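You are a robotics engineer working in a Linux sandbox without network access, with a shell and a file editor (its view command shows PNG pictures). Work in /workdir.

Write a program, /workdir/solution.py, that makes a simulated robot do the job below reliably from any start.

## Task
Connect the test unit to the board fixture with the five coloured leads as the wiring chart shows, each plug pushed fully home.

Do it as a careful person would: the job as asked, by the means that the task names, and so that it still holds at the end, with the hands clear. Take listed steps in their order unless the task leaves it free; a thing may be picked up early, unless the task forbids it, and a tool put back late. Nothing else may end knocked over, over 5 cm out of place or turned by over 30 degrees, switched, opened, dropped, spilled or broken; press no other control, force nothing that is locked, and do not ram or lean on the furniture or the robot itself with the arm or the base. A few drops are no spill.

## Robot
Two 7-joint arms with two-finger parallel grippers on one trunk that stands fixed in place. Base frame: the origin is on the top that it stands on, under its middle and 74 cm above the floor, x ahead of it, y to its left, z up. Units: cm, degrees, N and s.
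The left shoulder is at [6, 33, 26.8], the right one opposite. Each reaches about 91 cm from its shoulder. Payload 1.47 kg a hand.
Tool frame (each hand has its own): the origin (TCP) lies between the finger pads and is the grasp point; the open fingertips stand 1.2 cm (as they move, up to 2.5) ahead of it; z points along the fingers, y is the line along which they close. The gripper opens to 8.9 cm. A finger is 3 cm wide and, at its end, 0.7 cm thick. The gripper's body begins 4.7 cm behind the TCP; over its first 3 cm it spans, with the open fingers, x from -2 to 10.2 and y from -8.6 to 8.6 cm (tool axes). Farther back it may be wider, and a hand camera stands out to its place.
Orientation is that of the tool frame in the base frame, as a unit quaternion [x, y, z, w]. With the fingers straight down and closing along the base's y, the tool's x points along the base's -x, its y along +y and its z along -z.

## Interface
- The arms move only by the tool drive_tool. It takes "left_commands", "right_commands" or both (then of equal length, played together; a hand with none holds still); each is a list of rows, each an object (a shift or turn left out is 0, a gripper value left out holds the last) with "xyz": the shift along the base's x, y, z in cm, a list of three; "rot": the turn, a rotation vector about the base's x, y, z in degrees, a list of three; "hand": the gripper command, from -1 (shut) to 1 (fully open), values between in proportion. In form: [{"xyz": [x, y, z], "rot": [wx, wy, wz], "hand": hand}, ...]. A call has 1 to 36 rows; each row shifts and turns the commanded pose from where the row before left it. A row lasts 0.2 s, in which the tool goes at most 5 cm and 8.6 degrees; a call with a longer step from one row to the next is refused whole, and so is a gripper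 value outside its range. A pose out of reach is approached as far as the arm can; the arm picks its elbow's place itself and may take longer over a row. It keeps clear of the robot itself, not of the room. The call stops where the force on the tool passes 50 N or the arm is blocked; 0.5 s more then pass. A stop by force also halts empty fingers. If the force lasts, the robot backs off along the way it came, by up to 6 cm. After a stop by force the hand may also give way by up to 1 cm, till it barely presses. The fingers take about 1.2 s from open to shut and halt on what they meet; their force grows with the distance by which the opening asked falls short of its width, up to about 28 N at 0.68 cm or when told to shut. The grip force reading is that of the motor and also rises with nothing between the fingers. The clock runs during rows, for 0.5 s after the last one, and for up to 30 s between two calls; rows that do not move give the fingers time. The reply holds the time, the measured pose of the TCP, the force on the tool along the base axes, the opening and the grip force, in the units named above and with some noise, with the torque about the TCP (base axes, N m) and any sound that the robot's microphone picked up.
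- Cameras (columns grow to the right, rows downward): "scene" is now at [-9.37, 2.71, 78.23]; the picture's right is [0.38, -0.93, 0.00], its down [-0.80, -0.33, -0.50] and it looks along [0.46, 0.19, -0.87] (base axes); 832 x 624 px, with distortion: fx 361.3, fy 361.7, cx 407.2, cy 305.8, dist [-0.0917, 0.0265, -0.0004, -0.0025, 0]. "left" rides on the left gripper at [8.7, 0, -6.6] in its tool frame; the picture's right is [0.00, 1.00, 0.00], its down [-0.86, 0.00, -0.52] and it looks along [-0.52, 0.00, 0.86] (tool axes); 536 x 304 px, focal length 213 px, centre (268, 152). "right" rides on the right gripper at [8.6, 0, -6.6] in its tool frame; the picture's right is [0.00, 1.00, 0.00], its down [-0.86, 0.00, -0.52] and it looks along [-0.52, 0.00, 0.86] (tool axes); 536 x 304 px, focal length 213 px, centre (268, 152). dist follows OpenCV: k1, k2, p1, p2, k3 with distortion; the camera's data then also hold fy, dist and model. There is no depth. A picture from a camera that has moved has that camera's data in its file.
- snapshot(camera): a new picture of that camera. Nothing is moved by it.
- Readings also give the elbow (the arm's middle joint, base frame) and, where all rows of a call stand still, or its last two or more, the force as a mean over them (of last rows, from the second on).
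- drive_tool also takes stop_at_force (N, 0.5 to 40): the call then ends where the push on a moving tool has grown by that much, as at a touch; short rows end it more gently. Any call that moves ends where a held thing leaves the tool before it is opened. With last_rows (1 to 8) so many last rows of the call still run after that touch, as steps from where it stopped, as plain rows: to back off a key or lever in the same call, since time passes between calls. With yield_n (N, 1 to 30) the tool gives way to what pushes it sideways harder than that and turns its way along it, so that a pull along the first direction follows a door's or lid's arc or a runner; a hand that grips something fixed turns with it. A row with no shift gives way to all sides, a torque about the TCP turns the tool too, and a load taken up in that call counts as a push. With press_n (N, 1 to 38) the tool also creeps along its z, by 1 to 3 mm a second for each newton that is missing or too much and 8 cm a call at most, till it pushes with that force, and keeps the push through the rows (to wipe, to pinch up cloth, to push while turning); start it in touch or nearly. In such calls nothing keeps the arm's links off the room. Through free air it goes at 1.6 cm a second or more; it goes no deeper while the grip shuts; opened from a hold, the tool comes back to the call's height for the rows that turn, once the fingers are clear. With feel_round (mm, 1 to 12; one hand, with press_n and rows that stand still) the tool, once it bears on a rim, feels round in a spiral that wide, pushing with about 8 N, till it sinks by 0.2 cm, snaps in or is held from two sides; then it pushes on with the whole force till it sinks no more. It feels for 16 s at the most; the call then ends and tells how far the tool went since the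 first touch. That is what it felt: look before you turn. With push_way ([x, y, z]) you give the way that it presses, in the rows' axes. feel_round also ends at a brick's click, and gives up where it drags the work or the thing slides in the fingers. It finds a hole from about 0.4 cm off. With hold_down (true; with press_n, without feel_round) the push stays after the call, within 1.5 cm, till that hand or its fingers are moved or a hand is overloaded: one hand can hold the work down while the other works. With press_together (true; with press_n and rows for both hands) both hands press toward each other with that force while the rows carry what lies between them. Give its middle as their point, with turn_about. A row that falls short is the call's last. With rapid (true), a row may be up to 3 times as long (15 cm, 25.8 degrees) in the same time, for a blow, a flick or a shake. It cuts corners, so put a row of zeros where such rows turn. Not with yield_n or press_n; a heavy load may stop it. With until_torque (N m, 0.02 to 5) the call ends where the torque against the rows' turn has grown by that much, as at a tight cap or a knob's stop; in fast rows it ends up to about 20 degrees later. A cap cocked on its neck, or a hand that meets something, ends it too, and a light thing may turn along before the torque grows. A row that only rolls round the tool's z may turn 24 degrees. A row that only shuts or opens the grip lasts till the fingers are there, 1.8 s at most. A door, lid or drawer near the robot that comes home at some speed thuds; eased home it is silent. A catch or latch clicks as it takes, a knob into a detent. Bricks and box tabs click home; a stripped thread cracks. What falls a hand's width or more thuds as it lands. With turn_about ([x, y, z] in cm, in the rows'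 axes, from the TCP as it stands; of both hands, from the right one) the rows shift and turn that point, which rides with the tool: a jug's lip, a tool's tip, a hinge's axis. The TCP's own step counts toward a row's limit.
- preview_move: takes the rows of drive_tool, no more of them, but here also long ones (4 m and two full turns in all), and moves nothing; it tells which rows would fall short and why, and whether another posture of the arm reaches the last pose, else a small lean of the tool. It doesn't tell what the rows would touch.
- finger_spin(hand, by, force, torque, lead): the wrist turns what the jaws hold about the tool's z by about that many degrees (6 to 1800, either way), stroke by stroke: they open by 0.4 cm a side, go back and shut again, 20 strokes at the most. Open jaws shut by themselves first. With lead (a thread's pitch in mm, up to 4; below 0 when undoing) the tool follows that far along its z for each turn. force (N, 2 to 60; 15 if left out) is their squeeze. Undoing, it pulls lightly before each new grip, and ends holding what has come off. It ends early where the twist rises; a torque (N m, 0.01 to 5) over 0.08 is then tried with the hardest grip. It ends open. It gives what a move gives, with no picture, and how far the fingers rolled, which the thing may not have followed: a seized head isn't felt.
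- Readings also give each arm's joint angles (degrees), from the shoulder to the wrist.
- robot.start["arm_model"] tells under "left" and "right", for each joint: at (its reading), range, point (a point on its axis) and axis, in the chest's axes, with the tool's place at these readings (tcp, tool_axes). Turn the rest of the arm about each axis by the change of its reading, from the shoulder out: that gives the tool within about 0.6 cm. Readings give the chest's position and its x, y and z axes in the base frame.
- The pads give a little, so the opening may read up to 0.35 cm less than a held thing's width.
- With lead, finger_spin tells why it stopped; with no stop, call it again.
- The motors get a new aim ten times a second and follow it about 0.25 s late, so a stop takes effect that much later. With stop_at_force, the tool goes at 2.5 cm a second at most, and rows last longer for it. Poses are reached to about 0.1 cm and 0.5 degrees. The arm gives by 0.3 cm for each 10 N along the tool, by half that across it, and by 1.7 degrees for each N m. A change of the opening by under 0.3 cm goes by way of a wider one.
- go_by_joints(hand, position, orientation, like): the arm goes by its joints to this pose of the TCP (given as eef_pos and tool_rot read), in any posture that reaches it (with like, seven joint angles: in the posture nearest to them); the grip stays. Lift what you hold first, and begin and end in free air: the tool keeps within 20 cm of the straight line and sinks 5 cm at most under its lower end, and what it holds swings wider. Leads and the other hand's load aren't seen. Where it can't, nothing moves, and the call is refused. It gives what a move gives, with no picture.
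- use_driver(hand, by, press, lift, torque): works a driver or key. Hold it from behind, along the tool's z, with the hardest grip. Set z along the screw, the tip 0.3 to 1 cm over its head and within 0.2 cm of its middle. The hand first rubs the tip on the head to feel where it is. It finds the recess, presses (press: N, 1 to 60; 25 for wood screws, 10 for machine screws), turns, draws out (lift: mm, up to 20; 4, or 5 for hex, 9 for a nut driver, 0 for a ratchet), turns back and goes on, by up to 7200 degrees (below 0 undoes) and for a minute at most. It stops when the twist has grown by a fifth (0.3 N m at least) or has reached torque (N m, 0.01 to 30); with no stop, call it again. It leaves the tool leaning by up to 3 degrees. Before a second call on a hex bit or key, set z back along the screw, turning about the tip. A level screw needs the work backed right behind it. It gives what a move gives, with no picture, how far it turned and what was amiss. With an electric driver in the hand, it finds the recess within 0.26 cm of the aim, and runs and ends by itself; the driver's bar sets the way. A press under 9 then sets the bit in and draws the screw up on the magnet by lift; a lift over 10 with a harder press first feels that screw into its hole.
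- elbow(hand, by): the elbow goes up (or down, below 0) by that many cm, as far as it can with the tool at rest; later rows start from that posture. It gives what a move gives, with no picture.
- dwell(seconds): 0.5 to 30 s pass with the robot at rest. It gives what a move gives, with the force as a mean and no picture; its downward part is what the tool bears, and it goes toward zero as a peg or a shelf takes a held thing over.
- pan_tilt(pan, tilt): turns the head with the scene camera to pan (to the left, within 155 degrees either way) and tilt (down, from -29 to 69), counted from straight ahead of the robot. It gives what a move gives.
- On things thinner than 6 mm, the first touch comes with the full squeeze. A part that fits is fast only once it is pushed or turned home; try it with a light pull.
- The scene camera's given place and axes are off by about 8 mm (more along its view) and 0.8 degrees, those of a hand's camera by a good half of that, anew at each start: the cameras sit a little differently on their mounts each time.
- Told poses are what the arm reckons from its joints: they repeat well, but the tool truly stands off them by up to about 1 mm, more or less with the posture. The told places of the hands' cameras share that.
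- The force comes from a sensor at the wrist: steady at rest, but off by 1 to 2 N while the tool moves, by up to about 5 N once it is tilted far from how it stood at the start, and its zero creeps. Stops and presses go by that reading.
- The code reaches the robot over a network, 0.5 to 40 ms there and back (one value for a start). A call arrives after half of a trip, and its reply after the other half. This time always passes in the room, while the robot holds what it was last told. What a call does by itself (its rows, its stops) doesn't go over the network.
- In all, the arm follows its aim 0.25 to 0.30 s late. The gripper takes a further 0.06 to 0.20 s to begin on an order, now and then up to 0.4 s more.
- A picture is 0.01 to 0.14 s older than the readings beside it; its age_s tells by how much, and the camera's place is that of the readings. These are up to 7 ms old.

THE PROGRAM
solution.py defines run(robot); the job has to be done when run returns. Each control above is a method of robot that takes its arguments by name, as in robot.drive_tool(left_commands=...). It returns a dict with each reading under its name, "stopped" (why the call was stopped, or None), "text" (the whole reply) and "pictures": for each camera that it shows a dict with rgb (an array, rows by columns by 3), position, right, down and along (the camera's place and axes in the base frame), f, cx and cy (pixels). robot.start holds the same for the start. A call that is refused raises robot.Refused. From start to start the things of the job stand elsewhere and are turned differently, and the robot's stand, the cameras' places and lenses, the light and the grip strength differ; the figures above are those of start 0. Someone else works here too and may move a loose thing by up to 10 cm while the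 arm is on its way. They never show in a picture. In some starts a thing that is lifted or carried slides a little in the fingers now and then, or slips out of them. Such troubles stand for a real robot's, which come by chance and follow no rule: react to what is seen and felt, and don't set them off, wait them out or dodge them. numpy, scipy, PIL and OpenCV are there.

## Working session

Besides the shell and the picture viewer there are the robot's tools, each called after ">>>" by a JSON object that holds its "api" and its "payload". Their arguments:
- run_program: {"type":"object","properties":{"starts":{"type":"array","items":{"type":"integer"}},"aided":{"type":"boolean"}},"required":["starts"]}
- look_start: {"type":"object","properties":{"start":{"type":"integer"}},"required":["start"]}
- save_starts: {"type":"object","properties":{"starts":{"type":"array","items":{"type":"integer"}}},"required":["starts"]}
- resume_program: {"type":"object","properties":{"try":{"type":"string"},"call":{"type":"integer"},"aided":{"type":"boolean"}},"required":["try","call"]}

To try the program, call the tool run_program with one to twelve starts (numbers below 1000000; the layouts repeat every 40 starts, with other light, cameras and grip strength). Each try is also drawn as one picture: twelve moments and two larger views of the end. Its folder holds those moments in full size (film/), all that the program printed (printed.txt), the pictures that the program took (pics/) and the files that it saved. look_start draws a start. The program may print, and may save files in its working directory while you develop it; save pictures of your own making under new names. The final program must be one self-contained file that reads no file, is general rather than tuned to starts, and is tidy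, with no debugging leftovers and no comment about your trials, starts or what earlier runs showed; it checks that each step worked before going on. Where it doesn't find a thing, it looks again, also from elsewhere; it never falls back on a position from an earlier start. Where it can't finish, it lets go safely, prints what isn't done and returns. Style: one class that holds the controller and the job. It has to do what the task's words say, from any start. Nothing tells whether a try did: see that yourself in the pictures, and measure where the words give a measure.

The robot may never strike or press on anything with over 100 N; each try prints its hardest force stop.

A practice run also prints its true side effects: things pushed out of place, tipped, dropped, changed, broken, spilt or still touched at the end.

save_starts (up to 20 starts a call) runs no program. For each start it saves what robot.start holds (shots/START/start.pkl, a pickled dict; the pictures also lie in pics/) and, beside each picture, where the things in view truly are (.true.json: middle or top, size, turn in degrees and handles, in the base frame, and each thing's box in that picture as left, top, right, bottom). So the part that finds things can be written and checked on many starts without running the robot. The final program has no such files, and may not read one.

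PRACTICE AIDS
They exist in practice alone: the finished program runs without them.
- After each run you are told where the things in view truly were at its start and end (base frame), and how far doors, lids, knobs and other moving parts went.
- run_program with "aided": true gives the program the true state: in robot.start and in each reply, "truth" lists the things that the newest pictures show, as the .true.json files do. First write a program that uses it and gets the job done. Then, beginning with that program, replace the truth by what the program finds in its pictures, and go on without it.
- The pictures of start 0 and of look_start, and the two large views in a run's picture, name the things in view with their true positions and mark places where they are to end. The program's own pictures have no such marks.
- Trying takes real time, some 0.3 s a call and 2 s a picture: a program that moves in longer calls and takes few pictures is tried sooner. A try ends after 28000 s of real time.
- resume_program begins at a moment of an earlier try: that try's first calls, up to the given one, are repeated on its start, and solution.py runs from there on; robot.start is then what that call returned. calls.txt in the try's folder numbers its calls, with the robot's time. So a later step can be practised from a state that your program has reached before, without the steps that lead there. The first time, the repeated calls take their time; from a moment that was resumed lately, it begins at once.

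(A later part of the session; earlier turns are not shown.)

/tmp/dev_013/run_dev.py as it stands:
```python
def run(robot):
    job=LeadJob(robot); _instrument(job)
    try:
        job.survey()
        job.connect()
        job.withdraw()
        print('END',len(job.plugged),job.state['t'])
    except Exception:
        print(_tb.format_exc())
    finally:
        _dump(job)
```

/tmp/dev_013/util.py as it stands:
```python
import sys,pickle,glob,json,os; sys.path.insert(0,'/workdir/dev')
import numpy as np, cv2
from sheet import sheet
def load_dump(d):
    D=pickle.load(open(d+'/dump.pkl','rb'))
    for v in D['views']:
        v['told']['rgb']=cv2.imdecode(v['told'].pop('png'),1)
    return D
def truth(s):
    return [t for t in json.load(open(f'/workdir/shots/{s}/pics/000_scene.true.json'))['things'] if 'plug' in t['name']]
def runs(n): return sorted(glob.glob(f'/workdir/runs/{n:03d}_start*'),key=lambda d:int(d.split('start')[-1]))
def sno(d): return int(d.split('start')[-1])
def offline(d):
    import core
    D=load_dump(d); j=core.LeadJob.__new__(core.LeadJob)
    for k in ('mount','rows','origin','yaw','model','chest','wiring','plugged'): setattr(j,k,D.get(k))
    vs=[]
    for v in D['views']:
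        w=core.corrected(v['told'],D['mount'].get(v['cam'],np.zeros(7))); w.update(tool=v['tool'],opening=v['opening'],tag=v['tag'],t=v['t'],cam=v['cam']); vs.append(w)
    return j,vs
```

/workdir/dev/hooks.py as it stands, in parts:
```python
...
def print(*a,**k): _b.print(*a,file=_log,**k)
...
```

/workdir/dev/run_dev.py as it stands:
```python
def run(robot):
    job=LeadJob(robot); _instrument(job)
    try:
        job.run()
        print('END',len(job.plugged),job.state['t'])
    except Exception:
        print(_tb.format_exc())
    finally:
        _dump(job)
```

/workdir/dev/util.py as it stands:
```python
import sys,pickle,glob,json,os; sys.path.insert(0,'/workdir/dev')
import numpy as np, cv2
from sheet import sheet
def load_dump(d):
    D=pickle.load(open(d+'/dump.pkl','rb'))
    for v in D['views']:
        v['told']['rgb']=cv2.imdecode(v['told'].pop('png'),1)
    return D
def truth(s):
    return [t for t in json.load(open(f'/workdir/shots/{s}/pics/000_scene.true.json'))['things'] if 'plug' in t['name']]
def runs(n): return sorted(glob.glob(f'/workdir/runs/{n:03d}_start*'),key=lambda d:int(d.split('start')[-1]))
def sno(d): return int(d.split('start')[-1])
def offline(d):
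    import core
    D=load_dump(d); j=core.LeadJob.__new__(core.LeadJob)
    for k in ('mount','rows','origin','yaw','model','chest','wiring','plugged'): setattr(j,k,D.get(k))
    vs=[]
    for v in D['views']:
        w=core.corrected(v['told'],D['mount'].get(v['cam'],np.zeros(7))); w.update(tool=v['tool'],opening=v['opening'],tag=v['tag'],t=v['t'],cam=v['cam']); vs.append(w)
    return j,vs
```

>>> {"api": "run_program", "payload": {"starts": [430,431,432,433,434,435,436,437,438,439,441,443]}}

```text
start 430: the program ran to its end; ended at 466 s after 245 calls; force stops 0; side effects: none; picture: runs/033_start430/film.png
truly, at the start (base frame, cm): yellow test lead middle [55.4, 16.0, 0.3]; yellow plug middle [39.5, -2.2, 0.7], turned 101.0 degrees; yellow plug middle [71.3, 34.2, 0.7], turned 22.0 degrees; red test lead middle [36.1, 5.6, 0.4]; red plug middle [17.4, -9.5, 0.7], turned -44.0 degrees; red plug middle [55.9, 19.4, 0.7], turned 165.0 degrees; green test lead middle [49.0, 16.9, 0.3]; green plug middle [33.1, -1.3, 0.7], turned 46.0 degrees; green plug middle [65.7, 34.3, 0.7], turned 37.0 degrees; black test lead middle [32.6, 14.5, 0.4]; black plug middle [11.9, 4.2, 0.7], turned -59.0 degrees; black plug middle [49.8, 27.9, 0.7], turned 7.0 degrees; blue test lead middle [33.4, 18.4, 0.3]; blue plug middle [16.6, 0.9, 0.7], turned 28.0 degrees; blue plug middle [50.0, 36.0, 0.7], turned -144.0 degrees; wiring chart middle [48.3, 79.1, 13.3], turned 36.0 degrees
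truly, at the end (base frame, cm): yellow test lead middle [42.1, 18.3, 2.0]; yellow plug middle [26.4, 19.6, 4.0], turned -132.0 degrees; yellow plug middle [41.4, 34.6, 4.0], turned 135.0 degrees; red test lead middle [36.9, 14.2, 1.8]; red plug middle [21.0, 14.2, 4.0], turned -63.0 degrees; red plug middle [38.7, 31.8, 4.0], turned -175.0 degrees; green test lead middle [47.8, 24.2, 1.9]; green plug middle [31.8, 24.9, 4.0], turned -158.0 degrees; green plug middle [46.8, 39.9, 4.0], turned 123.0 degrees; black test lead middle [41.4, 19.7, 1.8]; black plug middle [23.7, 16.9, 4.0], turned -145.0 degrees; black plug middle [44.0, 37.2, 4.0], turned -134.0 degrees; blue test lead middle [46.7, 24.8, 1.8]; blue plug middle [29.1, 22.3, 4.0], turned -131.0 degrees; blue plug middle [49.5, 42.6, 4.0], turned -139.0 degrees
All five leads are connected as the chart shows.

start 431: the program ran to its end; ended at 505 s after 268 calls; force stops 0; side effects: none; picture: runs/033_start431/film.png
truly, at the start (base frame, cm): yellow test lead middle [48.8, 9.5, 0.3]; yellow plug middle [30.8, -6.8, 0.7], turned 70.0 degrees; yellow plug middle [66.7, 25.7, 0.7], turned 19.0 degrees; red test lead middle [36.1, 0.9, 0.4]; red plug middle [16.7, -13.5, 0.7], turned -17.0 degrees; red plug middle [56.5, 13.7, 0.7], turned 27.0 degrees; green test lead middle [40.7, 15.9, 0.3]; green plug middle [23.2, -0.9, 0.7], turned 31.0 degrees; green plug middle [58.3, 32.6, 0.7], turned 43.0 degrees; black test lead middle [27.4, 7.4, 0.3]; black plug middle [9.9, -9.2, 0.7], turned 25.0 degrees; black plug middle [45.0, 24.1, 0.7], turned 49.0 degrees; blue test lead middle [36.2, 20.3, 0.3]; blue plug middle [18.4, 3.9, 0.7], turned 15.0 degrees; blue plug middle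 [54.0, 36.8, 0.7], turned 46.0 degrees; wiring chart middle [39.0, 64.3, 13.3], turned 19.0 degrees
truly, at the end (base frame, cm): yellow test lead middle [34.1, 10.7, 2.1]; yellow plug middle [19.3, 12.5, 4.0], turned 150.0 degrees; yellow plug middle [34.3, 27.5, 4.0], turned 163.0 degrees; red test lead middle [31.5, 8.5, 2.2]; red plug middle [13.9, 7.1, 4.0], turned -104.0 degrees; red plug middle [31.7, 24.7, 4.0], turned 31.0 degrees; green test lead middle [40.8, 17.2, 1.8]; green plug middle [24.7, 17.9, 4.0], turned 95.0 degrees; green plug middle [39.7, 32.9, 4.0], turned 60.0 degrees; black test lead middle [34.4, 12.5, 1.9]; black plug middle [16.6, 9.8, 4.0], turned 33.0 degrees; black plug middle [37.0, 30.2, 4.0], turned 42.0 degrees; blue test lead middle [39.5, 17.8, 1.8]; blue plug middle [22.0, 15.2, 4.0], turned -132.0 degrees; blue plug middle [42.4, 35.5, 4.0], turned 79.0 degrees
All five leads are connected as the chart shows.

start 432: the program ran to its end; ended at 508 s after 270 calls; force stops 0; side effects: none; picture: runs/033_start432/film.png
truly, at the start (base frame, cm): yellow test lead middle [47.4, 14.6, 0.3]; yellow plug middle [31.3, -3.4, 0.7], turned 91.0 degrees; yellow plug middle [63.6, 32.6, 0.7], turned 32.0 degrees; red test lead middle [22.5, 11.5, 0.3]; red plug middle [6.2, -6.4, 0.7], turned 102.0 degrees; red plug middle [38.8, 29.4, 0.7], turned 4.0 degrees; green test lead middle [38.7, 12.9, 0.3]; green plug middle [20.9, -3.6, 0.7], turned 30.0 degrees; green plug middle [56.5, 29.2, 0.7], turned 42.0 degrees; black test lead middle [33.6, 25.9, 0.3]; black plug middle [17.3, 8.0, 0.7], turned 33.0 degrees; black plug middle [49.9, 43.8, 0.7], turned 53.0 degrees; blue test lead middle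 [31.1, 18.0, 0.3]; blue plug middle [12.9, 2.0, 0.7], turned 39.0 degrees; blue plug middle [49.0, 34.2, 0.7], turned 59.0 degrees; wiring chart middle [38.9, 67.2, 13.3], turned 27.0 degrees
truly, at the end (base frame, cm): yellow test lead middle [34.9, 11.2, 2.0]; yellow plug middle [19.3, 12.5, 4.0], turned -127.0 degrees; yellow plug middle [34.3, 27.5, 4.0], turned 73.0 degrees; red test lead middle [30.2, 7.5, 1.7]; red plug middle [13.9, 7.1, 4.0], turned 36.0 degrees; red plug middle [31.7, 24.8, 4.0], turned -135.0 degrees; green test lead middle [40.7, 17.1, 1.9]; green plug middle [24.7, 17.9, 4.0], turned -133.0 degrees; green plug middle [39.7, 32.9, 4.0], turned 64.0 degrees; black test lead middle [34.9, 13.3, 1.7]; black plug middle [16.6, 9.8, 4.0], turned -132.0 degrees; black plug middle [37.0, 30.2, 4.0], turned -134.0 degrees; blue test lead middle [39.3, 17.5, 2.0]; blue plug middle [22.0, 15.2, 4.0], turned -135.0 degrees; blue plug middle [42.4, 35.5, 4.0], turned 136.0 degrees
All five leads are connected as the chart shows.

start 433: the program ran to its end; ended at 628 s after 328 calls; force stops 0; side effects: none; picture: runs/033_start433/film.png
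truly, at the start (base frame, cm): yellow test lead middle [38.2, 2.7, 0.3]; yellow plug middle [21.7, -15.0, 0.7], turned 90.0 degrees; yellow plug middle [54.7, 20.4, 0.7], turned 30.0 degrees; red test lead middle [42.8, 12.9, 0.3]; red plug middle [25.5, -4.0, 0.7], turned 39.0 degrees; red plug middle [60.2, 29.7, 0.7], turned 4.0 degrees; green test lead middle [33.8, 9.1, 0.3]; green plug middle [17.1, -8.4, 0.7], turned 34.0 degrees; green plug middle [50.5, 26.6, 0.7], turned 45.0 degrees; black test lead middle [23.4, 14.6, 0.3]; black plug middle [6.6, -2.8, 0.7], turned 27.0 degrees; black plug middle [40.2, 32.1, 0.7], turned 52.0 degrees; blue test lead middle [33.7, 22.2, 0.3]; blue plug middle [16.0, 5.7, 0.7], turned 16.0 degrees; blue plug middle [51.2, 38.8, 0.7], turned 46.0 degrees; wiring chart middle [36.3, 70.6, 13.3], turned 27.0 degrees
truly, at the end (base frame, cm): yellow test lead middle [33.4, 11.2, 2.1]; yellow plug middle [19.3, 12.5, 4.0], turned -137.0 degrees; yellow plug middle [34.3, 27.5, 4.0], turned 167.0 degrees; red test lead middle [30.3, 7.7, 1.8]; red plug middle [13.9, 7.1, 4.0], turned 156.0 degrees; red plug middle [31.6, 24.8, 4.0], turned 101.0 degrees; green test lead middle [40.4, 16.8, 1.7]; green plug middle [24.7, 17.9, 4.0], turned -173.0 degrees; green plug middle [39.7, 32.9, 4.0], turned 16.0 degrees; black test lead middle [34.0, 12.4, 1.9]; black plug middle [16.6, 9.8, 4.0], turned 62.0 degrees; black plug middle [37.0, 30.2, 4.0], turned -34.0 degrees; blue test lead middle [39.7, 17.9, 1.8]; blue plug middle [22.0, 15.2, 4.0], turned -137.0 degrees; blue plug middle [42.4, 35.5, 4.0], turned -56.0 degrees
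All five leads are connected as the chart shows.

start 434: the program ran to its end; ended at 566 s after 287 calls; force stops 1, the hardest at 50 N; side effects: none; picture: runs/033_start434/film.png
truly, at the start (base frame, cm): yellow test lead middle [49.9, 10.9, 0.3]; yellow plug middle [34.1, -7.4, 0.7], turned 92.0 degrees; yellow plug middle [65.8, 29.2, 0.7], turned 33.0 degrees; red test lead middle [36.0, 9.6, 0.3]; red plug middle [18.4, -6.3, 0.7], turned 118.0 degrees; red plug middle [55.4, 23.2, 0.7], turned -10.0 degrees; green test lead middle [44.5, 18.1, 0.5]; green plug middle [25.2, 3.5, 0.7], turned 32.0 degrees; green plug middle [62.8, 33.9, 0.7], turned 96.0 degrees; black test lead middle [36.4, 13.5, 0.5]; black plug middle [25.5, -7.9, 0.7], turned 50.0 degrees; black plug middle [51.2, 31.9, 0.7], turned 122.0 degrees; blue test lead middle [32.1, 23.0, 0.3]; blue plug middle [14.7, 6.1, 0.7], turned 17.0 degrees; blue plug middle [49.4, 39.9, 0.7], turned 47.0 degrees; wiring chart middle [46.7, 79.6, 13.3], turned 29.0 degrees
truly, at the end (base frame, cm): yellow test lead middle [42.2, 18.5, 2.0]; yellow plug middle [26.4, 19.6, 4.0], turned -115.0 degrees; yellow plug middle [41.4, 34.5, 4.0], turned 69.0 degrees; red test lead middle [38.2, 15.6, 2.0]; red plug middle [21.0, 14.2, 4.0], turned -118.0 degrees; red plug middle [38.7, 31.8, 4.0], turned 39.0 degrees; green test lead middle [48.3, 24.9, 1.9]; green plug middle [31.8, 24.9, 4.0], turned -142.0 degrees; green plug middle [46.8, 39.9, 4.0], turned 103.0 degrees; black test lead middle [40.8, 19.1, 1.7]; black plug middle [23.7, 16.9, 4.0], turned -114.0 degrees; black plug middle [44.1, 37.2, 4.0], turned 32.0 degrees; blue test lead middle [46.8, 25.1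, 1.8]; blue plug middle [29.1, 22.3, 4.0], turned -146.0 degrees; blue plug middle [49.4, 42.6, 4.0], turned -116.0 degrees
All five leads are connected as the chart shows.

start 435: the program ran to its end; ended at 452 s after 242 calls; force stops 0; side effects: none; picture: runs/033_start435/film.png
truly, at the start (base frame, cm): yellow test lead middle [45.2, 8.5, 0.3]; yellow plug middle [28.9, -9.5, 0.7], turned 91.0 degrees; yellow plug middle [61.4, 26.4, 0.7], turned 31.0 degrees; red test lead middle [34.5, 7.6, 0.3]; red plug middle [16.7, -8.7, 0.7], turned 37.0 degrees; red plug middle [52.5, 23.9, 0.7], turned 2.0 degrees; green test lead middle [40.3, 18.0, 0.3]; green plug middle [23.1, 0.9, 0.7], turned 32.0 degrees; green plug middle [57.4, 35.0, 0.7], turned 44.0 degrees; black test lead middle [26.2, 6.6, 0.3]; black plug middle [9.2, -10.7, 0.7], turned 27.0 degrees; black plug middle [43.0, 24.0, 0.7], turned 51.0 degrees; blue test lead middle [31.7, 19.8, 0.3]; blue plug middle [14.0, 3.3, 0.7], turned 15.0 degrees; blue plug middle [49.3, 36.3, 0.7], turned 46.0 degrees; wiring chart middle [43.8, 66.9, 13.3], turned 28.0 degrees
truly, at the end (base frame, cm): yellow test lead middle [34.9, 11.2, 2.0]; yellow plug middle [19.3, 12.5, 4.0], turned -23.0 degrees; yellow plug middle [34.4, 27.4, 4.0], turned 105.0 degrees; red test lead middle [30.7, 7.9, 1.9]; red plug middle [13.9, 7.1, 4.0], turned 39.0 degrees; red plug middle [31.6, 24.8, 4.0], turned -139.0 degrees; green test lead middle [41.1, 17.5, 1.9]; green plug middle [24.7, 17.9, 4.0], turned -145.0 degrees; green plug middle [39.7, 32.9, 4.0], turned 101.0 degrees; black test lead middle [34.4, 12.5, 1.9]; black plug middle [16.6, 9.8, 4.0], turned -23.0 degrees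; black plug middle [37.0, 30.2, 4.0], turned -141.0 degrees; blue test lead middle [39.3, 17.6, 1.8]; blue plug middle [22.0, 15.2, 4.0], turned -136.0 degrees; blue plug middle [42.4, 35.6, 4.0], turned -162.0 degrees
All five leads are connected as the chart shows.

start 436: the program ran to its end; ended at 474 s after 262 calls; force stops 0; side effects: none; picture: runs/033_start436/film.png
truly, at the start (base frame, cm): yellow test lead middle [49.8, 11.7, 0.3]; yellow plug middle [32.2, -4.9, 0.7], turned 86.0 degrees; yellow plug middle [67.3, 28.4, 0.7], turned 27.0 degrees; red test lead middle [25.6, 7.3, 0.3]; red plug middle [7.1, -8.2, 0.7], turned 33.0 degrees; red plug middle [42.5, 24.5, 0.7], turned -10.0 degrees; green test lead middle [36.6, 4.6, 0.3]; green plug middle [18.9, -11.9, 0.7], turned 30.0 degrees; green plug middle [54.4, 21.0, 0.7], turned 42.0 degrees; black test lead middle [37.2, 13.3, 0.3]; black plug middle [20.8, -4.4, 0.7], turned 16.0 degrees; black plug middle [53.5, 31.3, 0.7], turned 35.0 degrees; blue test lead middle [32.7, 21.7, 0.3]; blue plug middle [15.9, 4.2, 0.7], turned 19.0 degrees; blue plug middle [49.4, 39.2, 0.7], turned 49.0 degrees; wiring chart middle [34.6, 67.1, 13.3], turned 27.0 degrees
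truly, at the end (base frame, cm): yellow test lead middle [35.0, 11.2, 2.0]; yellow plug middle [19.3, 12.5, 4.0], turned -67.0 degrees; yellow plug middle [34.3, 27.5, 4.0], turned 115.0 degrees; red test lead middle [31.3, 8.7, 1.7]; red plug middle [13.9, 7.1, 4.0], turned 18.0 degrees; red plug middle [31.6, 24.8, 4.0], turned -79.0 degrees; green test lead middle [40.8, 17.2, 1.9]; green plug middle [24.7, 17.9, 4.0], turned -102.0 degrees; green plug middle [39.7, 32.8, 4.0], turned 21.0 degrees; black test lead middle [34.2, 12.3, 2.0]; black plug middle [16.6, 9.8, 4.0], turned -119.0 degrees; black plug middle [37.0, 30.2, 4.0], turned -173.0 degrees; blue test lead middle [39.6, 17.7, 1.8]; blue plug middle [22.0, 15.2, 4.0], turned 64.0 degrees; blue plug middle [42.4, 35.5, 4.0], turned -133.0 degrees
All five leads are connected as the chart shows.

start 437: the program ran to its end; ended at 478 s after 257 calls; force stops 0; side effects: none; picture: runs/033_start437/film.png
truly, at the start (base frame, cm): yellow test lead middle [45.5, 8.4, 0.4]; yellow plug middle [28.7, -8.8, 0.7], turned 125.0 degrees; yellow plug middle [62.6, 25.3, 0.7], turned 59.0 degrees; red test lead middle [38.7, 2.6, 0.3]; red plug middle [19.4, -11.9, 0.7], turned 35.0 degrees; red plug middle [58.1, 17.0, 0.7], turned -2.0 degrees; green test lead middle [39.2, 12.3, 0.3]; green plug middle [21.4, -4.1, 0.7], turned 30.0 degrees; green plug middle [57.1, 28.7, 0.7], turned 42.0 degrees; black test lead middle [31.6, 22.2, 0.3]; black plug middle [14.7, 4.9, 0.7], turned 27.0 degrees; black plug middle [48.4, 39.6, 0.7], turned 51.0 degrees; blue test lead middle [34.8, 17.9, 0.3]; blue plug middle [17.2, 1.2, 0.7], turned 16.0 degrees; blue plug middle [52.2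, 34.7, 0.7], turned 46.0 degrees; wiring chart middle [43.6, 71.7, 13.3], turned 34.0 degrees
truly, at the end (base frame, cm): yellow test lead middle [35.0, 11.3, 1.9]; yellow plug middle [19.3, 12.5, 4.0], turned -138.0 degrees; yellow plug middle [34.4, 27.4, 4.0], turned 49.0 degrees; red test lead middle [30.9, 8.0, 2.2]; red plug middle [13.9, 7.1, 4.0], turned 41.0 degrees; red plug middle [31.6, 24.8, 4.0], turned 61.0 degrees; green test lead middle [40.9, 17.3, 1.9]; green plug middle [24.7, 17.9, 4.0], turned -139.0 degrees; green plug middle [39.7, 32.9, 4.0], turned 76.0 degrees; black test lead middle [34.5, 12.6, 1.8]; black plug middle [16.6, 9.8, 4.0], turned -123.0 degrees; black plug middle [37.1, 30.1, 4.0], turned -129.0 degrees; blue test lead middle [39.5, 17.6, 1.9]; blue plug middle [22.0, 15.2, 4.0], turned -127.0 degrees; blue plug middle [42.4, 35.5, 4.0], turned 114.0 degrees
All five leads are connected as the chart shows.

start 438: the program ran to its end; ended at 495 s after 254 calls; force stops 0; side effects: none; picture: runs/033_start438/film.png
truly, at the start (base frame, cm): yellow test lead middle [53.0, 17.4, 0.3]; yellow plug middle [36.8, -0.5, 0.7], turned 91.0 degrees; yellow plug middle [69.3, 35.3, 0.7], turned 31.0 degrees; red test lead middle [44.6, 14.4, 0.3]; red plug middle [28.0, -3.1, 0.7], turned 41.0 degrees; red plug middle [61.4, 31.9, 0.7], turned 6.0 degrees; green test lead middle [43.9, 28.0, 0.3]; green plug middle [23.9, 14.6, 0.7], turned 21.0 degrees; green plug middle [64.5, 40.4, 0.7], turned 25.0 degrees; black test lead middle [27.0, 20.1, 0.3]; black plug middle [9.2, 3.8, 0.7], turned 30.0 degrees; black plug middle [44.9, 36.5, 0.7], turned 45.0 degrees; blue test lead middle [48.1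, 28.6, 0.4]; blue plug middle [30.9, 14.0, 0.7], turned 70.0 degrees; blue plug middle [61.4, 48.0, 0.7], turned 144.0 degrees
truly, at the end (base frame, cm): yellow test lead middle [42.0, 18.3, 1.9]; yellow plug middle [26.4, 19.6, 4.0], turned -131.0 degrees; yellow plug middle [41.4, 34.5, 4.0], turned 175.0 degrees; red test lead middle [37.9, 15.0, 1.8]; red plug middle [21.0, 14.2, 4.0], turned -87.0 degrees; red plug middle [38.7, 31.9, 4.0], turned 40.0 degrees; green test lead middle [48.4, 25.3, 1.9]; green plug middle [31.8, 24.9, 4.0], turned -135.0 degrees; green plug middle [46.8, 39.9, 4.0], turned 162.0 degrees; black test lead middle [41.2, 19.4, 1.7]; black plug middle [23.7, 16.9, 4.0], turned -133.0 degrees; black plug middle [44.1, 37.2, 4.0], turned 48.0 degrees; blue test lead middle [46.8, 24.8, 2.0]; blue plug middle [29.1, 22.3, 4.0], turned -136.0 degrees; blue plug middle [49.4, 42.6, 4.0], turned 75.0 degrees
All five leads are connected as the chart shows.

start 439: the program ran to its end; ended at 496 s after 259 calls; force stops 0; side effects: none; picture: runs/033_start439/film.png
truly, at the start (base frame, cm): yellow test lead middle [50.2, 15.3, 0.3]; yellow plug middle [32.9, -1.6, 0.7], turned 87.0 degrees; yellow plug middle [67.6, 32.1, 0.7], turned 28.0 degrees; red test lead middle [37.0, 12.3, 0.3]; red plug middle [17.9, -2.6, 0.7], turned 33.0 degrees; red plug middle [56.1, 27.1, 0.7], turned -2.0 degrees; green test lead middle [47.0, 35.4, 0.4]; green plug middle [27.7, 21.0, 0.7], turned -150.0 degrees; green plug middle [65.2, 50.7, 0.7], turned -8.0 degrees; black test lead middle [29.9, 18.8, 0.3]; black plug middle [9.4, 6.1, 0.7], turned 31.0 degrees; black plug middle [50.1, 32.1, 0.7], turned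 27.0 degrees; blue test lead middle [42.5, 30.1, 0.3]; blue plug middle [28.4, 10.8, 0.7], turned -62.0 degrees; blue plug middle [55.6, 50.2, 0.7], turned 130.0 degrees; wiring chart middle [51.4, 77.7, 13.3], turned 34.0 degrees
truly, at the end (base frame, cm): yellow test lead middle [41.9, 18.3, 2.0]; yellow plug middle [26.4, 19.6, 4.0], turned -135.0 degrees; yellow plug middle [41.4, 34.5, 4.0], turned -152.0 degrees; red test lead middle [37.4, 14.6, 1.9]; red plug middle [21.0, 14.2, 4.0], turned -110.0 degrees; red plug middle [38.7, 31.9, 4.0], turned 54.0 degrees; green test lead middle [48.6, 25.3, 1.8]; green plug middle [31.8, 25.0, 4.0], turned -136.0 degrees; green plug middle [46.8, 39.9, 4.0], turned 92.0 degrees; black test lead middle [40.2, 20.9, 2.0]; black plug middle [23.7, 16.9, 4.0], turned -112.0 degrees; black plug middle [44.1, 37.2, 4.0], turned 102.0 degrees; blue test lead middle [46.9, 25.3, 1.7]; blue plug middle [29.1, 22.3, 4.0], turned -135.0 degrees; blue plug middle [49.5, 42.6, 4.0], turned 159.0 degrees
All five leads are connected as the chart shows.

start 441: the program ran to its end; ended at 551 s after 286 calls; force stops 0; side effects: none; picture: runs/033_start441/film.png
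truly, at the start (base frame, cm): yellow test lead middle [47.6, 9.2, 0.3]; yellow plug middle [29.4, -5.0, 0.7], turned 71.0 degrees; yellow plug middle [65.0, 24.9, 0.7], turned 61.0 degrees; red test lead middle [40.6, 6.3, 0.4]; red plug middle [20.6, -7.2, 0.7], turned -10.0 degrees; red plug middle [60.6, 19.7, 0.7], turned 77.0 degrees; green test lead middle [42.8, 34.4, 0.3]; green plug middle [25.6, 17.5, 0.7], turned 14.0 degrees; green plug middle [60.6, 50.7, 0.7], turned -16.0 degrees; black test lead middle [35.7, 21.8, 0.3]; black plug middle [15.0, 9.2, 0.7], turned -9.0 degrees; black plug middle [55.7, 35.2, 0.7], turned 55.0 degrees; blue test lead middle [42.9, 29.3, 0.5]; blue plug middle [27.4, 11.5, 0.7], turned -85.0 degrees; blue plug middle [54.4, 50.3, 0.7], turned 50.0 degrees; wiring chart middle [50.4, 79.0, 13.3], turned 32.0 degrees
truly, at the end (base frame, cm): yellow test lead middle [42.1, 18.4, 1.9]; yellow plug middle [26.4, 19.6, 4.0], turned -118.0 degrees; yellow plug middle [41.4, 34.6, 4.0], turned 50.0 degrees; red test lead middle [37.8, 14.9, 1.8]; red plug middle [21.0, 14.2, 4.0], turned -84.0 degrees; red plug middle [38.7, 31.9, 4.0], turned 70.0 degrees; green test lead middle [48.8, 26.0, 1.8]; green plug middle [31.8, 24.9, 4.0], turned -129.0 degrees; green plug middle [46.8, 39.9, 4.0], turned 171.0 degrees; black test lead middle [41.4, 19.5, 1.8]; black plug middle [23.7, 16.9, 4.0], turned -139.0 degrees; black plug middle [44.1, 37.2, 4.0], turned 18.0 degrees; blue test lead middle [46.7, 24.7, 1.8]; blue plug middle [29.1, 22.3, 4.0], turned -112.0 degrees; blue plug middle [49.4, 42.6, 4.0], turned -120.0 degrees
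All five leads are connected as the chart shows.

start 443: the program ran to its end; ended at 590 s after 317 calls; force stops 1, the hardest at 50 N; side effects: none; picture: runs/033_start443/film.png
truly, at the start (base frame, cm): yellow test lead middle [42.6, 2.2, 0.3]; yellow plug middle [26.2, -15.6, 0.7], turned 93.0 degrees; yellow plug middle [58.9, 20.1, 0.7], turned 26.0 degrees; red test lead middle [32.8, -0.5, 0.3]; red plug middle [19.7, -20.5, 0.7], turned 139.0 degrees; red plug middle [47.5, 18.5, 0.7], turned 43.0 degrees; green test lead middle [41.2, 9.9, 0.4]; green plug middle [26.3, -9.0, 0.7], turned 51.0 degrees; green plug middle [56.0, 28.8, 0.7], turned 94.0 degrees; black test lead middle [23.8, 7.3, 0.3]; black plug middle [6.6, -9.7, 0.7], turned 26.0 degrees; black plug middle [41.0, 24.4, 0.7], turned 50.0 degrees; blue test lead middle [29.2, 14.7, 0.3]; blue plug middle [11.7, -2.1, 0.7], turned 16.0 degrees; blue plug middle [46.6, 31.5, 0.7], turned 47.0 degrees; wiring chart middle [44.0, 70.7, 13.3], turned 35.0 degrees
truly, at the end (base frame, cm): yellow test lead middle [35.2, 11.5, 1.9]; yellow plug middle [19.3, 12.5, 4.0], turned -98.0 degrees; yellow plug middle [34.4, 27.4, 4.0], turned 32.0 degrees; red test lead middle [30.9, 8.0, 1.9]; red plug middle [14.0, 7.1, 4.0], turned -77.0 degrees; red plug middle [31.7, 24.7, 4.0], turned 7.0 degrees; green test lead middle [40.8, 17.2, 1.9]; green plug middle [24.7, 17.9, 4.0], turned -121.0 degrees; green plug middle [39.7, 32.9, 4.0], turned 18.0 degrees; black test lead middle [34.4, 12.5, 1.9]; black plug middle [16.6, 9.8, 4.0], turned -122.0 degrees; black plug middle [37.0, 30.2, 4.0], turned -132.0 degrees; blue test lead middle [39.5, 17.7, 1.8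]; blue plug middle [22.0, 15.2, 4.0], turned -141.0 degrees; blue plug middle [42.4, 35.5, 4.0], turned -169.0 degrees
All five leads are connected as the chart shows.
```

```bash
cd /workdir; ls runs/033_start434; head -3 runs/033_start434/calls.txt; grep -v -E "^[0-9]+ [0-9.]+ s [a-z_]+$" runs/033_start434/calls.txt runs/033_start443/calls.txt | head; cat dev/mp2.py | head -20; cat dev/vw.py | head -30
```

```text
calls.txt
film
film.png
pics
printed.txt
solution.py
1 5.3 s go_by_joints
2 5.4 s snapshot
3 6.8 s drive_tool
# mp2.py run start calib_run : maps of all stock views of a clean run
from util import *
from core import *
from mp import topmap
from PIL import Image
r,s,c=sys.argv[1:4]
j,vs=offline(f'/workdir/runs/{int(c):03d}_start{s}')
d=f'/workdir/runs/{int(r):03d}_start{s}'
ref={h:[v for v in vs if v['cam']==h and v['tag'] in('take_stock','<listcomp>')][0] for h in HANDS}
times=[float(l.split()[1]) for l in open(d+'/calls.txt') if 'snapshot' in l]
fs=[f for f in sorted(glob.glob(d+'/pics/*.json')) if not os.path.basename(f).startswith('000') and 'true' not in f]
S=[];last=None
for f,t in zip(fs,times):
    h='left' if 'left' in os.path.basename(f) else 'right'
    J=json.load(open(f)); pos=np.array(J['position'])
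    if np.linalg.norm(pos-ref[h]['told']['position'])<1 and t>40:
        told=dict(ref[h]['told'],rgb=np.array(Image.open(f[:-5]+'.png').convert('RGB')),**{k:np.array(J[k]) for k in('position','right','down','along')})
        v=corrected(told,j.mount[h]); v.update(tool=ref[h]['tool'],opening=ref[h]['opening'],t=t)
        if h=='right': S.append([v])
        elif S: S[-1].append(v)
# vw.py run:start:t[,t..] ... : views nearest in time
from util import *
ims=[];labs=[]
for a in sys.argv[1:]:
    r,s,ts=a.split(':'); j,vs=offline(f'/workdir/runs/{int(r):03d}_start{s}')
    for t in ts.split(','):
        v=min(vs,key=lambda v:abs(v['t']-float(t))); ims.append(v['rgb'][:,:,::-1]); labs.append(f"{r}/{s} t{v['t']:.0f} {v['tag']}")
sheet(ims,'/workdir/view/a.png',3 if len(ims)>4 else 2,1.0,labs)
```

```bash
cd /workdir && cat dev/p[0-9]*.py | grep -v 'self.look(hand)  # DEV' | cat - dev/hooks.py dev/run_dev.py > solution.py && python3 -m py_compile solution.py
```

```text
(no output)
```

>>> {"api": "run_program", "payload": {"starts": [434,443]}}

```text
start 434: the program ran to its end; ended at 522 s after 272 calls; force stops 0; side effects: none; picture: runs/034_start434/film.png
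truly, at the start (base frame, cm): yellow test lead middle [49.9, 10.9, 0.3]; yellow plug middle [34.1, -7.4, 0.7], turned 92.0 degrees; yellow plug middle [65.8, 29.2, 0.7], turned 33.0 degrees; red test lead middle [36.0, 9.6, 0.3]; red plug middle [18.4, -6.3, 0.7], turned 118.0 degrees; red plug middle [55.4, 23.2, 0.7], turned -10.0 degrees; green test lead middle [44.5, 18.1, 0.5]; green plug middle [25.2, 3.5, 0.7], turned 32.0 degrees; green plug middle [62.8, 33.9, 0.7], turned 96.0 degrees; black test lead middle [36.4, 13.5, 0.5]; black plug middle [25.5, -7.9, 0.7], turned 50.0 degrees; black plug middle [51.2, 31.9, 0.7], turned 122.0 degrees; blue test lead middle [32.1, 23.0, 0.3]; blue plug middle [14.7, 6.1, 0.7], turned 17.0 degrees; blue plug middle [49.4, 39.9, 0.7], turned 47.0 degrees; wiring chart middle [46.7, 79.6, 13.3], turned 29.0 degrees
truly, at the end (base frame, cm): yellow test lead middle [42.1, 18.5, 1.9]; yellow plug middle [26.4, 19.6, 4.0], turned -74.0 degrees; yellow plug middle [41.4, 34.6, 4.0], turned 60.0 degrees; red test lead middle [38.0, 15.5, 2.0]; red plug middle [21.0, 14.2, 4.0], turned -122.0 degrees; red plug middle [38.7, 31.9, 4.0], turned 42.0 degrees; green test lead middle [48.5, 25.3, 2.0]; green plug middle [31.8, 24.9, 4.0], turned -143.0 degrees; green plug middle [46.8, 39.9, 4.0], turned 100.0 degrees; black test lead middle [40.9, 19.2, 1.7]; black plug middle [23.7, 16.9, 4.0], turned -114.0 degrees; black plug middle [44.1, 37.2, 4.0], turned -8.0 degrees; blue test lead middle [46.9, 25.2, 1.9]; blue plug middle [29.1, 22.3, 4.0], turned -150.0 degrees; blue plug middle [49.4, 42.6, 4.0], turned 16.0 degrees

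start 443: the program ran to its end; ended at 480 s after 256 calls; force stops 0; side effects: none; picture: runs/034_start443/film.png
truly, at the start (base frame, cm): yellow test lead middle [42.6, 2.2, 0.3]; yellow plug middle [26.2, -15.6, 0.7], turned 93.0 degrees; yellow plug middle [58.9, 20.1, 0.7], turned 26.0 degrees; red test lead middle [32.8, -0.5, 0.3]; red plug middle [19.7, -20.5, 0.7], turned 139.0 degrees; red plug middle [47.5, 18.5, 0.7], turned 43.0 degrees; green test lead middle [41.2, 9.9, 0.4]; green plug middle [26.3, -9.0, 0.7], turned 51.0 degrees; green plug middle [56.0, 28.8, 0.7], turned 94.0 degrees; black test lead middle [23.8, 7.3, 0.3]; black plug middle [6.6, -9.7, 0.7], turned 26.0 degrees; black plug middle [41.0, 24.4, 0.7], turned 50.0 degrees; blue test lead middle [29.2, 14.7, 0.3]; blue plug middle [11.7, -2.1, 0.7], turned 16.0 degrees; blue plug middle [46.6, 31.5, 0.7], turned 47.0 degrees; wiring chart middle [44.0, 70.7, 13.3], turned 35.0 degrees
truly, at the end (base frame, cm): yellow test lead middle [35.2, 11.5, 2.0]; yellow plug middle [19.3, 12.5, 4.0], turned -100.0 degrees; yellow plug middle [34.3, 27.5, 4.0], turned 86.0 degrees; red test lead middle [30.8, 8.0, 1.9]; red plug middle [13.9, 7.1, 4.0], turned 40.0 degrees; red plug middle [31.6, 24.8, 4.0], turned 41.0 degrees; green test lead middle [41.3, 17.9, 1.9]; green plug middle [24.7, 17.9, 4.0], turned -150.0 degrees; green plug middle [39.7, 32.9, 4.0], turned 99.0 degrees; black test lead middle [34.4, 12.4, 1.9]; black plug middle [16.6, 9.8, 4.0], turned -106.0 degrees; black plug middle [37.0, 30.1, 4.0], turned 63.0 degrees; blue test lead middle [39.5, 17.6, 1.8]; blue plug middle [22.0, 15.2, 4.0], turned -141.0 degrees; blue plug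 middle [42.4, 35.5, 4.0], turned -160.0 degrees
```

```bash
cd /workdir && cp dev/final_v3.py solution.py && python3 - <<'EOF'
for s in (434,443):
    L=[l.split() for l in open(f'runs/033_start{s}/calls.txt')]
    out=[];t0=0;line=''
    for n,t,_,k in L:
        t=float(t)
        if t<45: t0=t; continue
        if k=='snapshot': line+='S'
        elif k=='preview_move': line+='p'
        else: line+=f' {t-t0:.1f}'
        if line.endswith('SS'): out.append(line); line=f'#{n} t{t:.0f}:'
        t0=t
    print(s); print('\n'.join(out+[line]))
EOF
```

```text
434
 6.3p 3.3S 2.0 2.5 1.8S 3.8p 11.6 1.7 4.9 1.3 1.8 1.9 2.4 1.5SS
#53 t92: 6.5p 4.4 1.8 1.5 3.0 5.3 1.2 1.9 4.8 2.7SS
#66 t125: 7.9p 2.7S 1.8 2.7 1.8S 3.7p 3.7 1.6 11.8 1.3 1.8 1.1 1.4 2.7SS
#86 t171: 4.8p 3.1S 1.8 2.5 1.8S 3.8p 9.2 1.7 4.8 1.6 1.5 2.0 2.5 1.4 1.5SS
#107 t215: 6.0p 3.8S 1.9 2.6 1.7S 3.7p 6.4 1.5 4.1 1.6 1.5 1.2 1.7 2.8SS
#127 t256: 5.8p 3.7S 1.8 2.8 1.7S 1.2 0.9 1.4 1.6 1.3 3.4 2.0SS
#144 t283: 6.5p 3.6S 1.7 2.6 1.7 4.2 1.3 1.6 1.3 3.0 2.7SS
#159 t314: 5.1p 3.7S 1.7 2.6 1.5S 3.7p 5.6 1.5 4.3 1.2 2.0 1.7 1.2 1.5 2.0SS
#180 t353: 4.7p 3.3S 1.7 2.8 1.8S 3.7p 9.1 1.5 4.8 1.3 1.8 1.1 1.6 2.7SS
#200 t395: 4.5p 3.3S 1.9 2.7 1.8S 4.4p 6.7 1.5 4.9 1.5 1.6 1.1 1.4 1.7SS
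#220 t434: 4.0p 3.8S 1.8 2.6 1.5S 3.8p 7.5 1.7 4.4 1.6 1.5 1.3 1.6 1.3 1.5SS
#241 t474: 3.3p 3.1S 2.0 2.7 1.6S 3.8p 8.1 1.6 5.2 1.5 1.6 1.2 1.3 2.1SS
#261 t514: 4.4p 3.8S 1.9 2.6 1.7S 3.7p 10.3 1.6 4.6 1.3 1.6 1.1 1.6 2.3 2.0S 1.4 1.5 2.0S 1.3 1.6
443
 6.1p 3.4S 1.8 2.8 1.5S 3.7p 9.4 1.6 4.8 1.5 1.6 1.2 1.5 1.5SS
#53 t87: 7.3p 3.4S 1.8 2.6 1.5S 3.7p 6.0 1.6 4.6 1.2 2.4 1.5 1.2 1.7 2.0SS
#74 t129: 6.1p 3.2Sp 5.3S 1.9 2.5 1.8S 3.7p 4.3 1.4 8.4 1.5 1.6 1.1 1.6 1.9SS
#97 t176: 5.0p 3.0S 1.9 2.7 1.8S 3.8p 4.1 1.6 4.5 1.1 1.8 1.5 1.2 1.3 2.0SS
#118 t214: 3.5p 2.9S 1.8 2.6 1.5S 3.8p 5.5 1.7 5.0 1.5 1.8 1.3 1.3 1.6SS
#138 t250: 4.0p 3.1S 1.8 2.5 1.6S 3.7p 6.0 1.6 3.8 1.6 1.5 1.2 1.5 2.0SS
#158 t286: 3.3p 3.7S 1.7 2.6 1.5S 3.6p 9.9 1.5 4.5 1.6 1.5 1.2 1.7 1.7 1.7SS
#179 t327: 3.2p 3.3S 1.9 2.7 1.8S 3.7p 9.3 1.5 3.8 1.1 2.0 1.5 1.2 1.5 2.1SS
#200 t368: 5.0p 5.6S 2.0 1.6 1.9 1.4 1.2 1.1 5.1 2.8SS
#214 t396: 3.9p 3.9S 1.7 3.5 2.0 1.4p 7.7 1.0S 1.6 8.6 1.5SS
#231 t433: 4.5p 4.0S 1.5 3.5 2.8SS
#240 t449: 4.3p 4.0S 1.4 3.5 2.8SS
#249 t465: 4.7p 4.0S 1.6 2.7 1.8S 3.6 1.2p 2.0 1.2 2.6 1.6 1.5 3.7 1.2 2.7SS
#270 t502: 3.7p 3.1S 1.8 2.5 1.6S 4.4p 6.5 1.6 4.7 1.6 1.5 1.2 1.3 1.6SS
#290 t539: 2.9p 3.5S 1.8 2.8 1.7S 3.7p 10.3 1.5 4.8 1.6 1.7 1.2 1.5 1.3 1.5 2.0S 1.3 1.6 1.9S 1.2 1.6
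```

```bash
cd /workdir && cat > solution.py <<'EOF'
def run(robot):
    print([l for l in robot.start["text"].splitlines() if l.startswith(("stop","heard","left_eef","left_wrist","right_eef","right_wrist","left_open","right_open")) or "stopped" in l][:9], robot.start.get("stopped"))
    robot.snapshot(camera="left"); robot.snapshot(camera="right")
EOF
```

```text
(no output)
```

>>> {"api": "resume_program", "payload": {"try": "033_start443", "call": 208}}

```text
start 443: the program ran to its end; ended at 386 s after 2 calls; force stops 1, the hardest at 50 N; side effects: none; picture: runs/035_start443/film.png
truly, at the start (base frame, cm): yellow test lead middle [42.6, 2.2, 0.3]; yellow plug middle [26.2, -15.6, 0.7], turned 93.0 degrees; yellow plug middle [58.9, 20.1, 0.7], turned 26.0 degrees; red test lead middle [32.8, -0.5, 0.3]; red plug middle [19.7, -20.5, 0.7], turned 139.0 degrees; red plug middle [47.5, 18.5, 0.7], turned 43.0 degrees; green test lead middle [41.2, 9.9, 0.4]; green plug middle [26.3, -9.0, 0.7], turned 51.0 degrees; green plug middle [56.0, 28.8, 0.7], turned 94.0 degrees; black test lead middle [23.8, 7.3, 0.3]; black plug middle [6.6, -9.7, 0.7], turned 26.0 degrees; black plug middle [41.0, 24.4, 0.7], turned 50.0 degrees; blue test lead middle [29.2, 14.7, 0.3]; blue plug middle [11.7, -2.1, 0.7], turned 16.0 degrees; blue plug middle [46.6, 31.5, 0.7], turned 47.0 degrees; wiring chart middle [44.0, 70.7, 13.3], turned 35.0 degrees
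truly, at the end (base frame, cm): yellow test lead middle [36.4, 5.6, 1.4]; yellow plug middle [26.3, -15.4, 0.7], turned 152.0 degrees; yellow plug middle [34.4, 27.4, 4.0], turned 119.0 degrees; red test lead middle [35.5, 4.5, 1.1]; red plug middle [23.6, -14.6, 0.6], turned -1.0 degrees; red plug middle [31.7, 24.7, 4.0], turned 28.0 degrees; green test lead middle [40.9, 17.2, 1.9]; green plug middle [24.7, 17.9, 4.0], turned -81.0 degrees; green plug middle [39.7, 32.8, 4.0], turned 63.0 degrees; black test lead middle [34.4, 12.5, 2.0]; black plug middle [16.6, 9.8, 4.0], turned -108.0 degrees; black plug middle [37.0, 30.2, 4.0], turned -145.0 degrees; blue test lead middle [39.5, 17.7, 1.8]; blue plug middle [22.0, 15.2, 4.0], turned -141.0 degrees; blue plug middle [42.4, 35.5, 4.0], turned -169.0 degrees
['left_eef_pos: [23.59, -14.13, 3.7]', 'left_wrist_force: [-0.4, 0.3, -0.1]', 'left_opening: 0.0', 'right_eef_pos: [37.92, -26.34, 28.05]', 'right_wrist_force: [-0.4, 0.0, 0.2]', 'right_opening: 8.88', 'stops so far: 1, the hardest at 50 N', 'stopped in row 5 (left hand): the force on the tool passed its limit at 50 N (the readings are from after the stop); the commanded pose is now the measured one'] stopped in row 5 (left hand): the force on the tool passed its limit at 50 N (the readings are from after the stop); the commanded pose is now the measured one
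```

>>> {"api": "resume_program", "payload": {"try": "033_start434", "call": 79}}

```text
start 434: the program ran to its end; ended at 163 s after 2 calls; force stops 0; side effects: wj blue lead b is still touched; picture: runs/036_start434/film.png
truly, at the start (base frame, cm): yellow test lead middle [49.9, 10.9, 0.3]; yellow plug middle [34.1, -7.4, 0.7], turned 92.0 degrees; yellow plug middle [65.8, 29.2, 0.7], turned 33.0 degrees; red test lead middle [36.0, 9.6, 0.3]; red plug middle [18.4, -6.3, 0.7], turned 118.0 degrees; red plug middle [55.4, 23.2, 0.7], turned -10.0 degrees; green test lead middle [44.5, 18.1, 0.5]; green plug middle [25.2, 3.5, 0.7], turned 32.0 degrees; green plug middle [62.8, 33.9, 0.7], turned 96.0 degrees; black test lead middle [36.4, 13.5, 0.5]; black plug middle [25.5, -7.9, 0.7], turned 50.0 degrees; black plug middle [51.2, 31.9, 0.7], turned 122.0 degrees; blue test lead middle [32.1, 23.0, 0.3]; blue plug middle [14.7, 6.1, 0.7], turned 17.0 degrees; blue plug middle [49.4, 39.9, 0.7], turned 47.0 degrees; wiring chart middle [46.7, 79.6, 13.3], turned 29.0 degrees
truly, at the end (base frame, cm): yellow test lead middle [49.9, 10.9, 0.3]; yellow plug middle [34.1, -7.4, 0.7], turned 92.0 degrees; yellow plug middle [65.8, 29.2, 0.7], turned 33.0 degrees; red test lead middle [36.0, 9.6, 0.3]; red plug middle [18.4, -6.3, 0.7], turned 121.0 degrees; red plug middle [55.4, 23.2, 0.7], turned -100.0 degrees; green test lead middle [44.5, 18.1, 0.5]; green plug middle [25.2, 3.5, 0.7], turned 32.0 degrees; green plug middle [62.8, 33.9, 0.7], turned 103.0 degrees; black test lead middle [37.6, 12.8, 0.4]; black plug middle [25.5, -7.9, 0.7], turned 14.0 degrees; black plug middle [53.6, 30.7, 0.7], turned 142.0 degrees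; blue test lead middle [46.7, 24.7, 2.1]; blue plug middle [29.1, 22.3, 4.0], turned -142.0 degrees; blue plug middle [49.4, 42.6, 4.1], turned -171.0 degrees; wiring chart middle [46.7, 79.6, 13.3], turned 29.0 degrees
['left_eef_pos: [49.93, 42.02, 6.2]', 'left_wrist_force: [0.2, -1.9, 0.5]', 'left_opening: 1.28', 'right_eef_pos: [44.97, -19.3, 27.95]', 'right_wrist_force: [0.3, -0.3, -0.4]', 'right_opening: 8.88', 'heard: snap', 'stopped in row 5 (left hand): it sank and bears again, or is held from two sides; the commanded pose is now the measured one'] stopped in row 5 (left hand): it sank and bears again, or is held from two sides; the commanded pose is now the measured one
```

```bash
cd /workdir && sed -n '128,146p' runs/033_start434/calls.txt | tr '\n' ';'
```

```text
128 261.6 s drive_tool;129 261.6 s preview_move;130 265.3 s drive_tool;131 265.3 s snapshot;132 267.1 s drive_tool;133 269.9 s drive_tool;134 271.6 s drive_tool;135 271.6 s snapshot;136 272.8 s drive_tool;137 273.7 s drive_tool;138 275.1 s drive_tool;139 276.7 s drive_tool;140 278.0 s drive_tool;141 281.4 s drive_tool;142 283.4 s drive_tool;143 283.4 s snapshot;144 283.4 s snapshot;145 289.9 s drive_tool;146 289.9 s preview_move;
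```

>>> {"api": "resume_program", "payload": {"try": "033_start434", "call": 136}}

```text
start 434: the program ran to its end; ended at 286 s after 2 calls; force stops 0; side effects: wj black lead b is still touched; wj blue lead is still touched; picture: runs/037_start434/film.png
truly, at the start (base frame, cm): yellow test lead middle [49.9, 10.9, 0.3]; yellow plug middle [34.1, -7.4, 0.7], turned 92.0 degrees; yellow plug middle [65.8, 29.2, 0.7], turned 33.0 degrees; red test lead middle [36.0, 9.6, 0.3]; red plug middle [18.4, -6.3, 0.7], turned 118.0 degrees; red plug middle [55.4, 23.2, 0.7], turned -10.0 degrees; green test lead middle [44.5, 18.1, 0.5]; green plug middle [25.2, 3.5, 0.7], turned 32.0 degrees; green plug middle [62.8, 33.9, 0.7], turned 96.0 degrees; black test lead middle [36.4, 13.5, 0.5]; black plug middle [25.5, -7.9, 0.7], turned 50.0 degrees; black plug middle [51.2, 31.9, 0.7], turned 122.0 degrees; blue test lead middle [32.1, 23.0, 0.3]; blue plug middle [14.7, 6.1, 0.7], turned 17.0 degrees; blue plug middle [49.4, 39.9, 0.7], turned 47.0 degrees; wiring chart middle [46.7, 79.6, 13.3], turned 29.0 degrees
truly, at the end (base frame, cm): yellow test lead middle [49.9, 10.9, 0.3]; yellow plug middle [34.1, -7.4, 0.7], turned 92.0 degrees; yellow plug middle [65.8, 29.2, 0.7], turned 33.0 degrees; red test lead middle [34.1, 11.6, 1.4]; red plug middle [18.5, -6.3, 0.7], turned 135.0 degrees; red plug middle [38.7, 31.9, 4.0], turned 72.0 degrees; green test lead middle [51.6, 24.3, 0.9]; green plug middle [32.1, 24.6, 4.0], turned -147.0 degrees; green plug middle [68.1, 39.8, 0.7], turned -36.0 degrees; black test lead middle [36.6, 13.1, 1.8]; black plug middle [25.4, -7.8, 0.7], turned 15.0 degrees; black plug middle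 [52.1, 30.1, 5.7], turned 127.0 degrees; blue test lead middle [45.7, 24.5, 3.2]; blue plug middle [29.1, 22.3, 4.0], turned -147.0 degrees; blue plug middle [49.3, 42.5, 4.0], turned -153.0 degrees
['left_eef_pos: [51.16, 29.23, 8.05]', 'left_wrist_force: [-1.7, 4.7, -2.0]', 'left_opening: 1.4', 'right_eef_pos: [45.08, -19.47, 27.9]', 'right_wrist_force: [-0.4, 0.1, -0.1]', 'right_opening: 8.88'] None
```

```bash
cd /workdir && cp dev/final_v3.py solution.py && python3 - <<'EOF'
import glob,cv2,numpy as np,os
d='runs/033_start434'
snaps=[l.split() for l in open(d+'/calls.txt') if 'snapshot' in l]
fs=[f for f in sorted(glob.glob(d+'/pics/*.png')) if not os.path.basename(f).startswith('000')]
print(len(snaps),len(fs))
ims=[]
for s,f in zip(snaps,fs):
    if int(s[0]) in (131,135,144,148):
        im=cv2.imread(f); cv2.putText(im,f'call {s[0]} t{s[1]}',(5,20),0,.6,(255,255,255),1); ims.append(im)
cv2.imwrite('view/a.png',np.vstack([np.hstack(ims[:2]),np.hstack(ims[2:4])]))
EOF
grep -c . runs/037_start434/calls.txt; sed -n '100,126p' runs/037_start434/calls.txt | tr '\n' ';'
```

```text
63 63
138
100 213.7 s drive_tool;101 215.2 s drive_tool;102 216.4 s drive_tool;103 218.1 s drive_tool;104 219.5 s go_by_joints;105 221.1 s drive_tool;106 221.1 s snapshot;107 221.2 s snapshot;108 228.0 s drive_tool;109 228.0 s preview_move;110 231.7 s drive_tool;111 231.7 s snapshot;112 233.6 s drive_tool;113 236.2 s drive_tool;114 237.9 s drive_tool;115 237.9 s snapshot;116 241.6 s drive_tool;117 241.6 s preview_move;118 248.0 s drive_tool;119 249.5 s drive_tool;120 253.9 s drive_tool;121 255.2 s drive_tool;122 256.8 s drive_tool;123 257.9 s drive_tool;124 259.7 s drive_tool;125 262.4 s drive_tool;126 262.5 s snapshot;
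```

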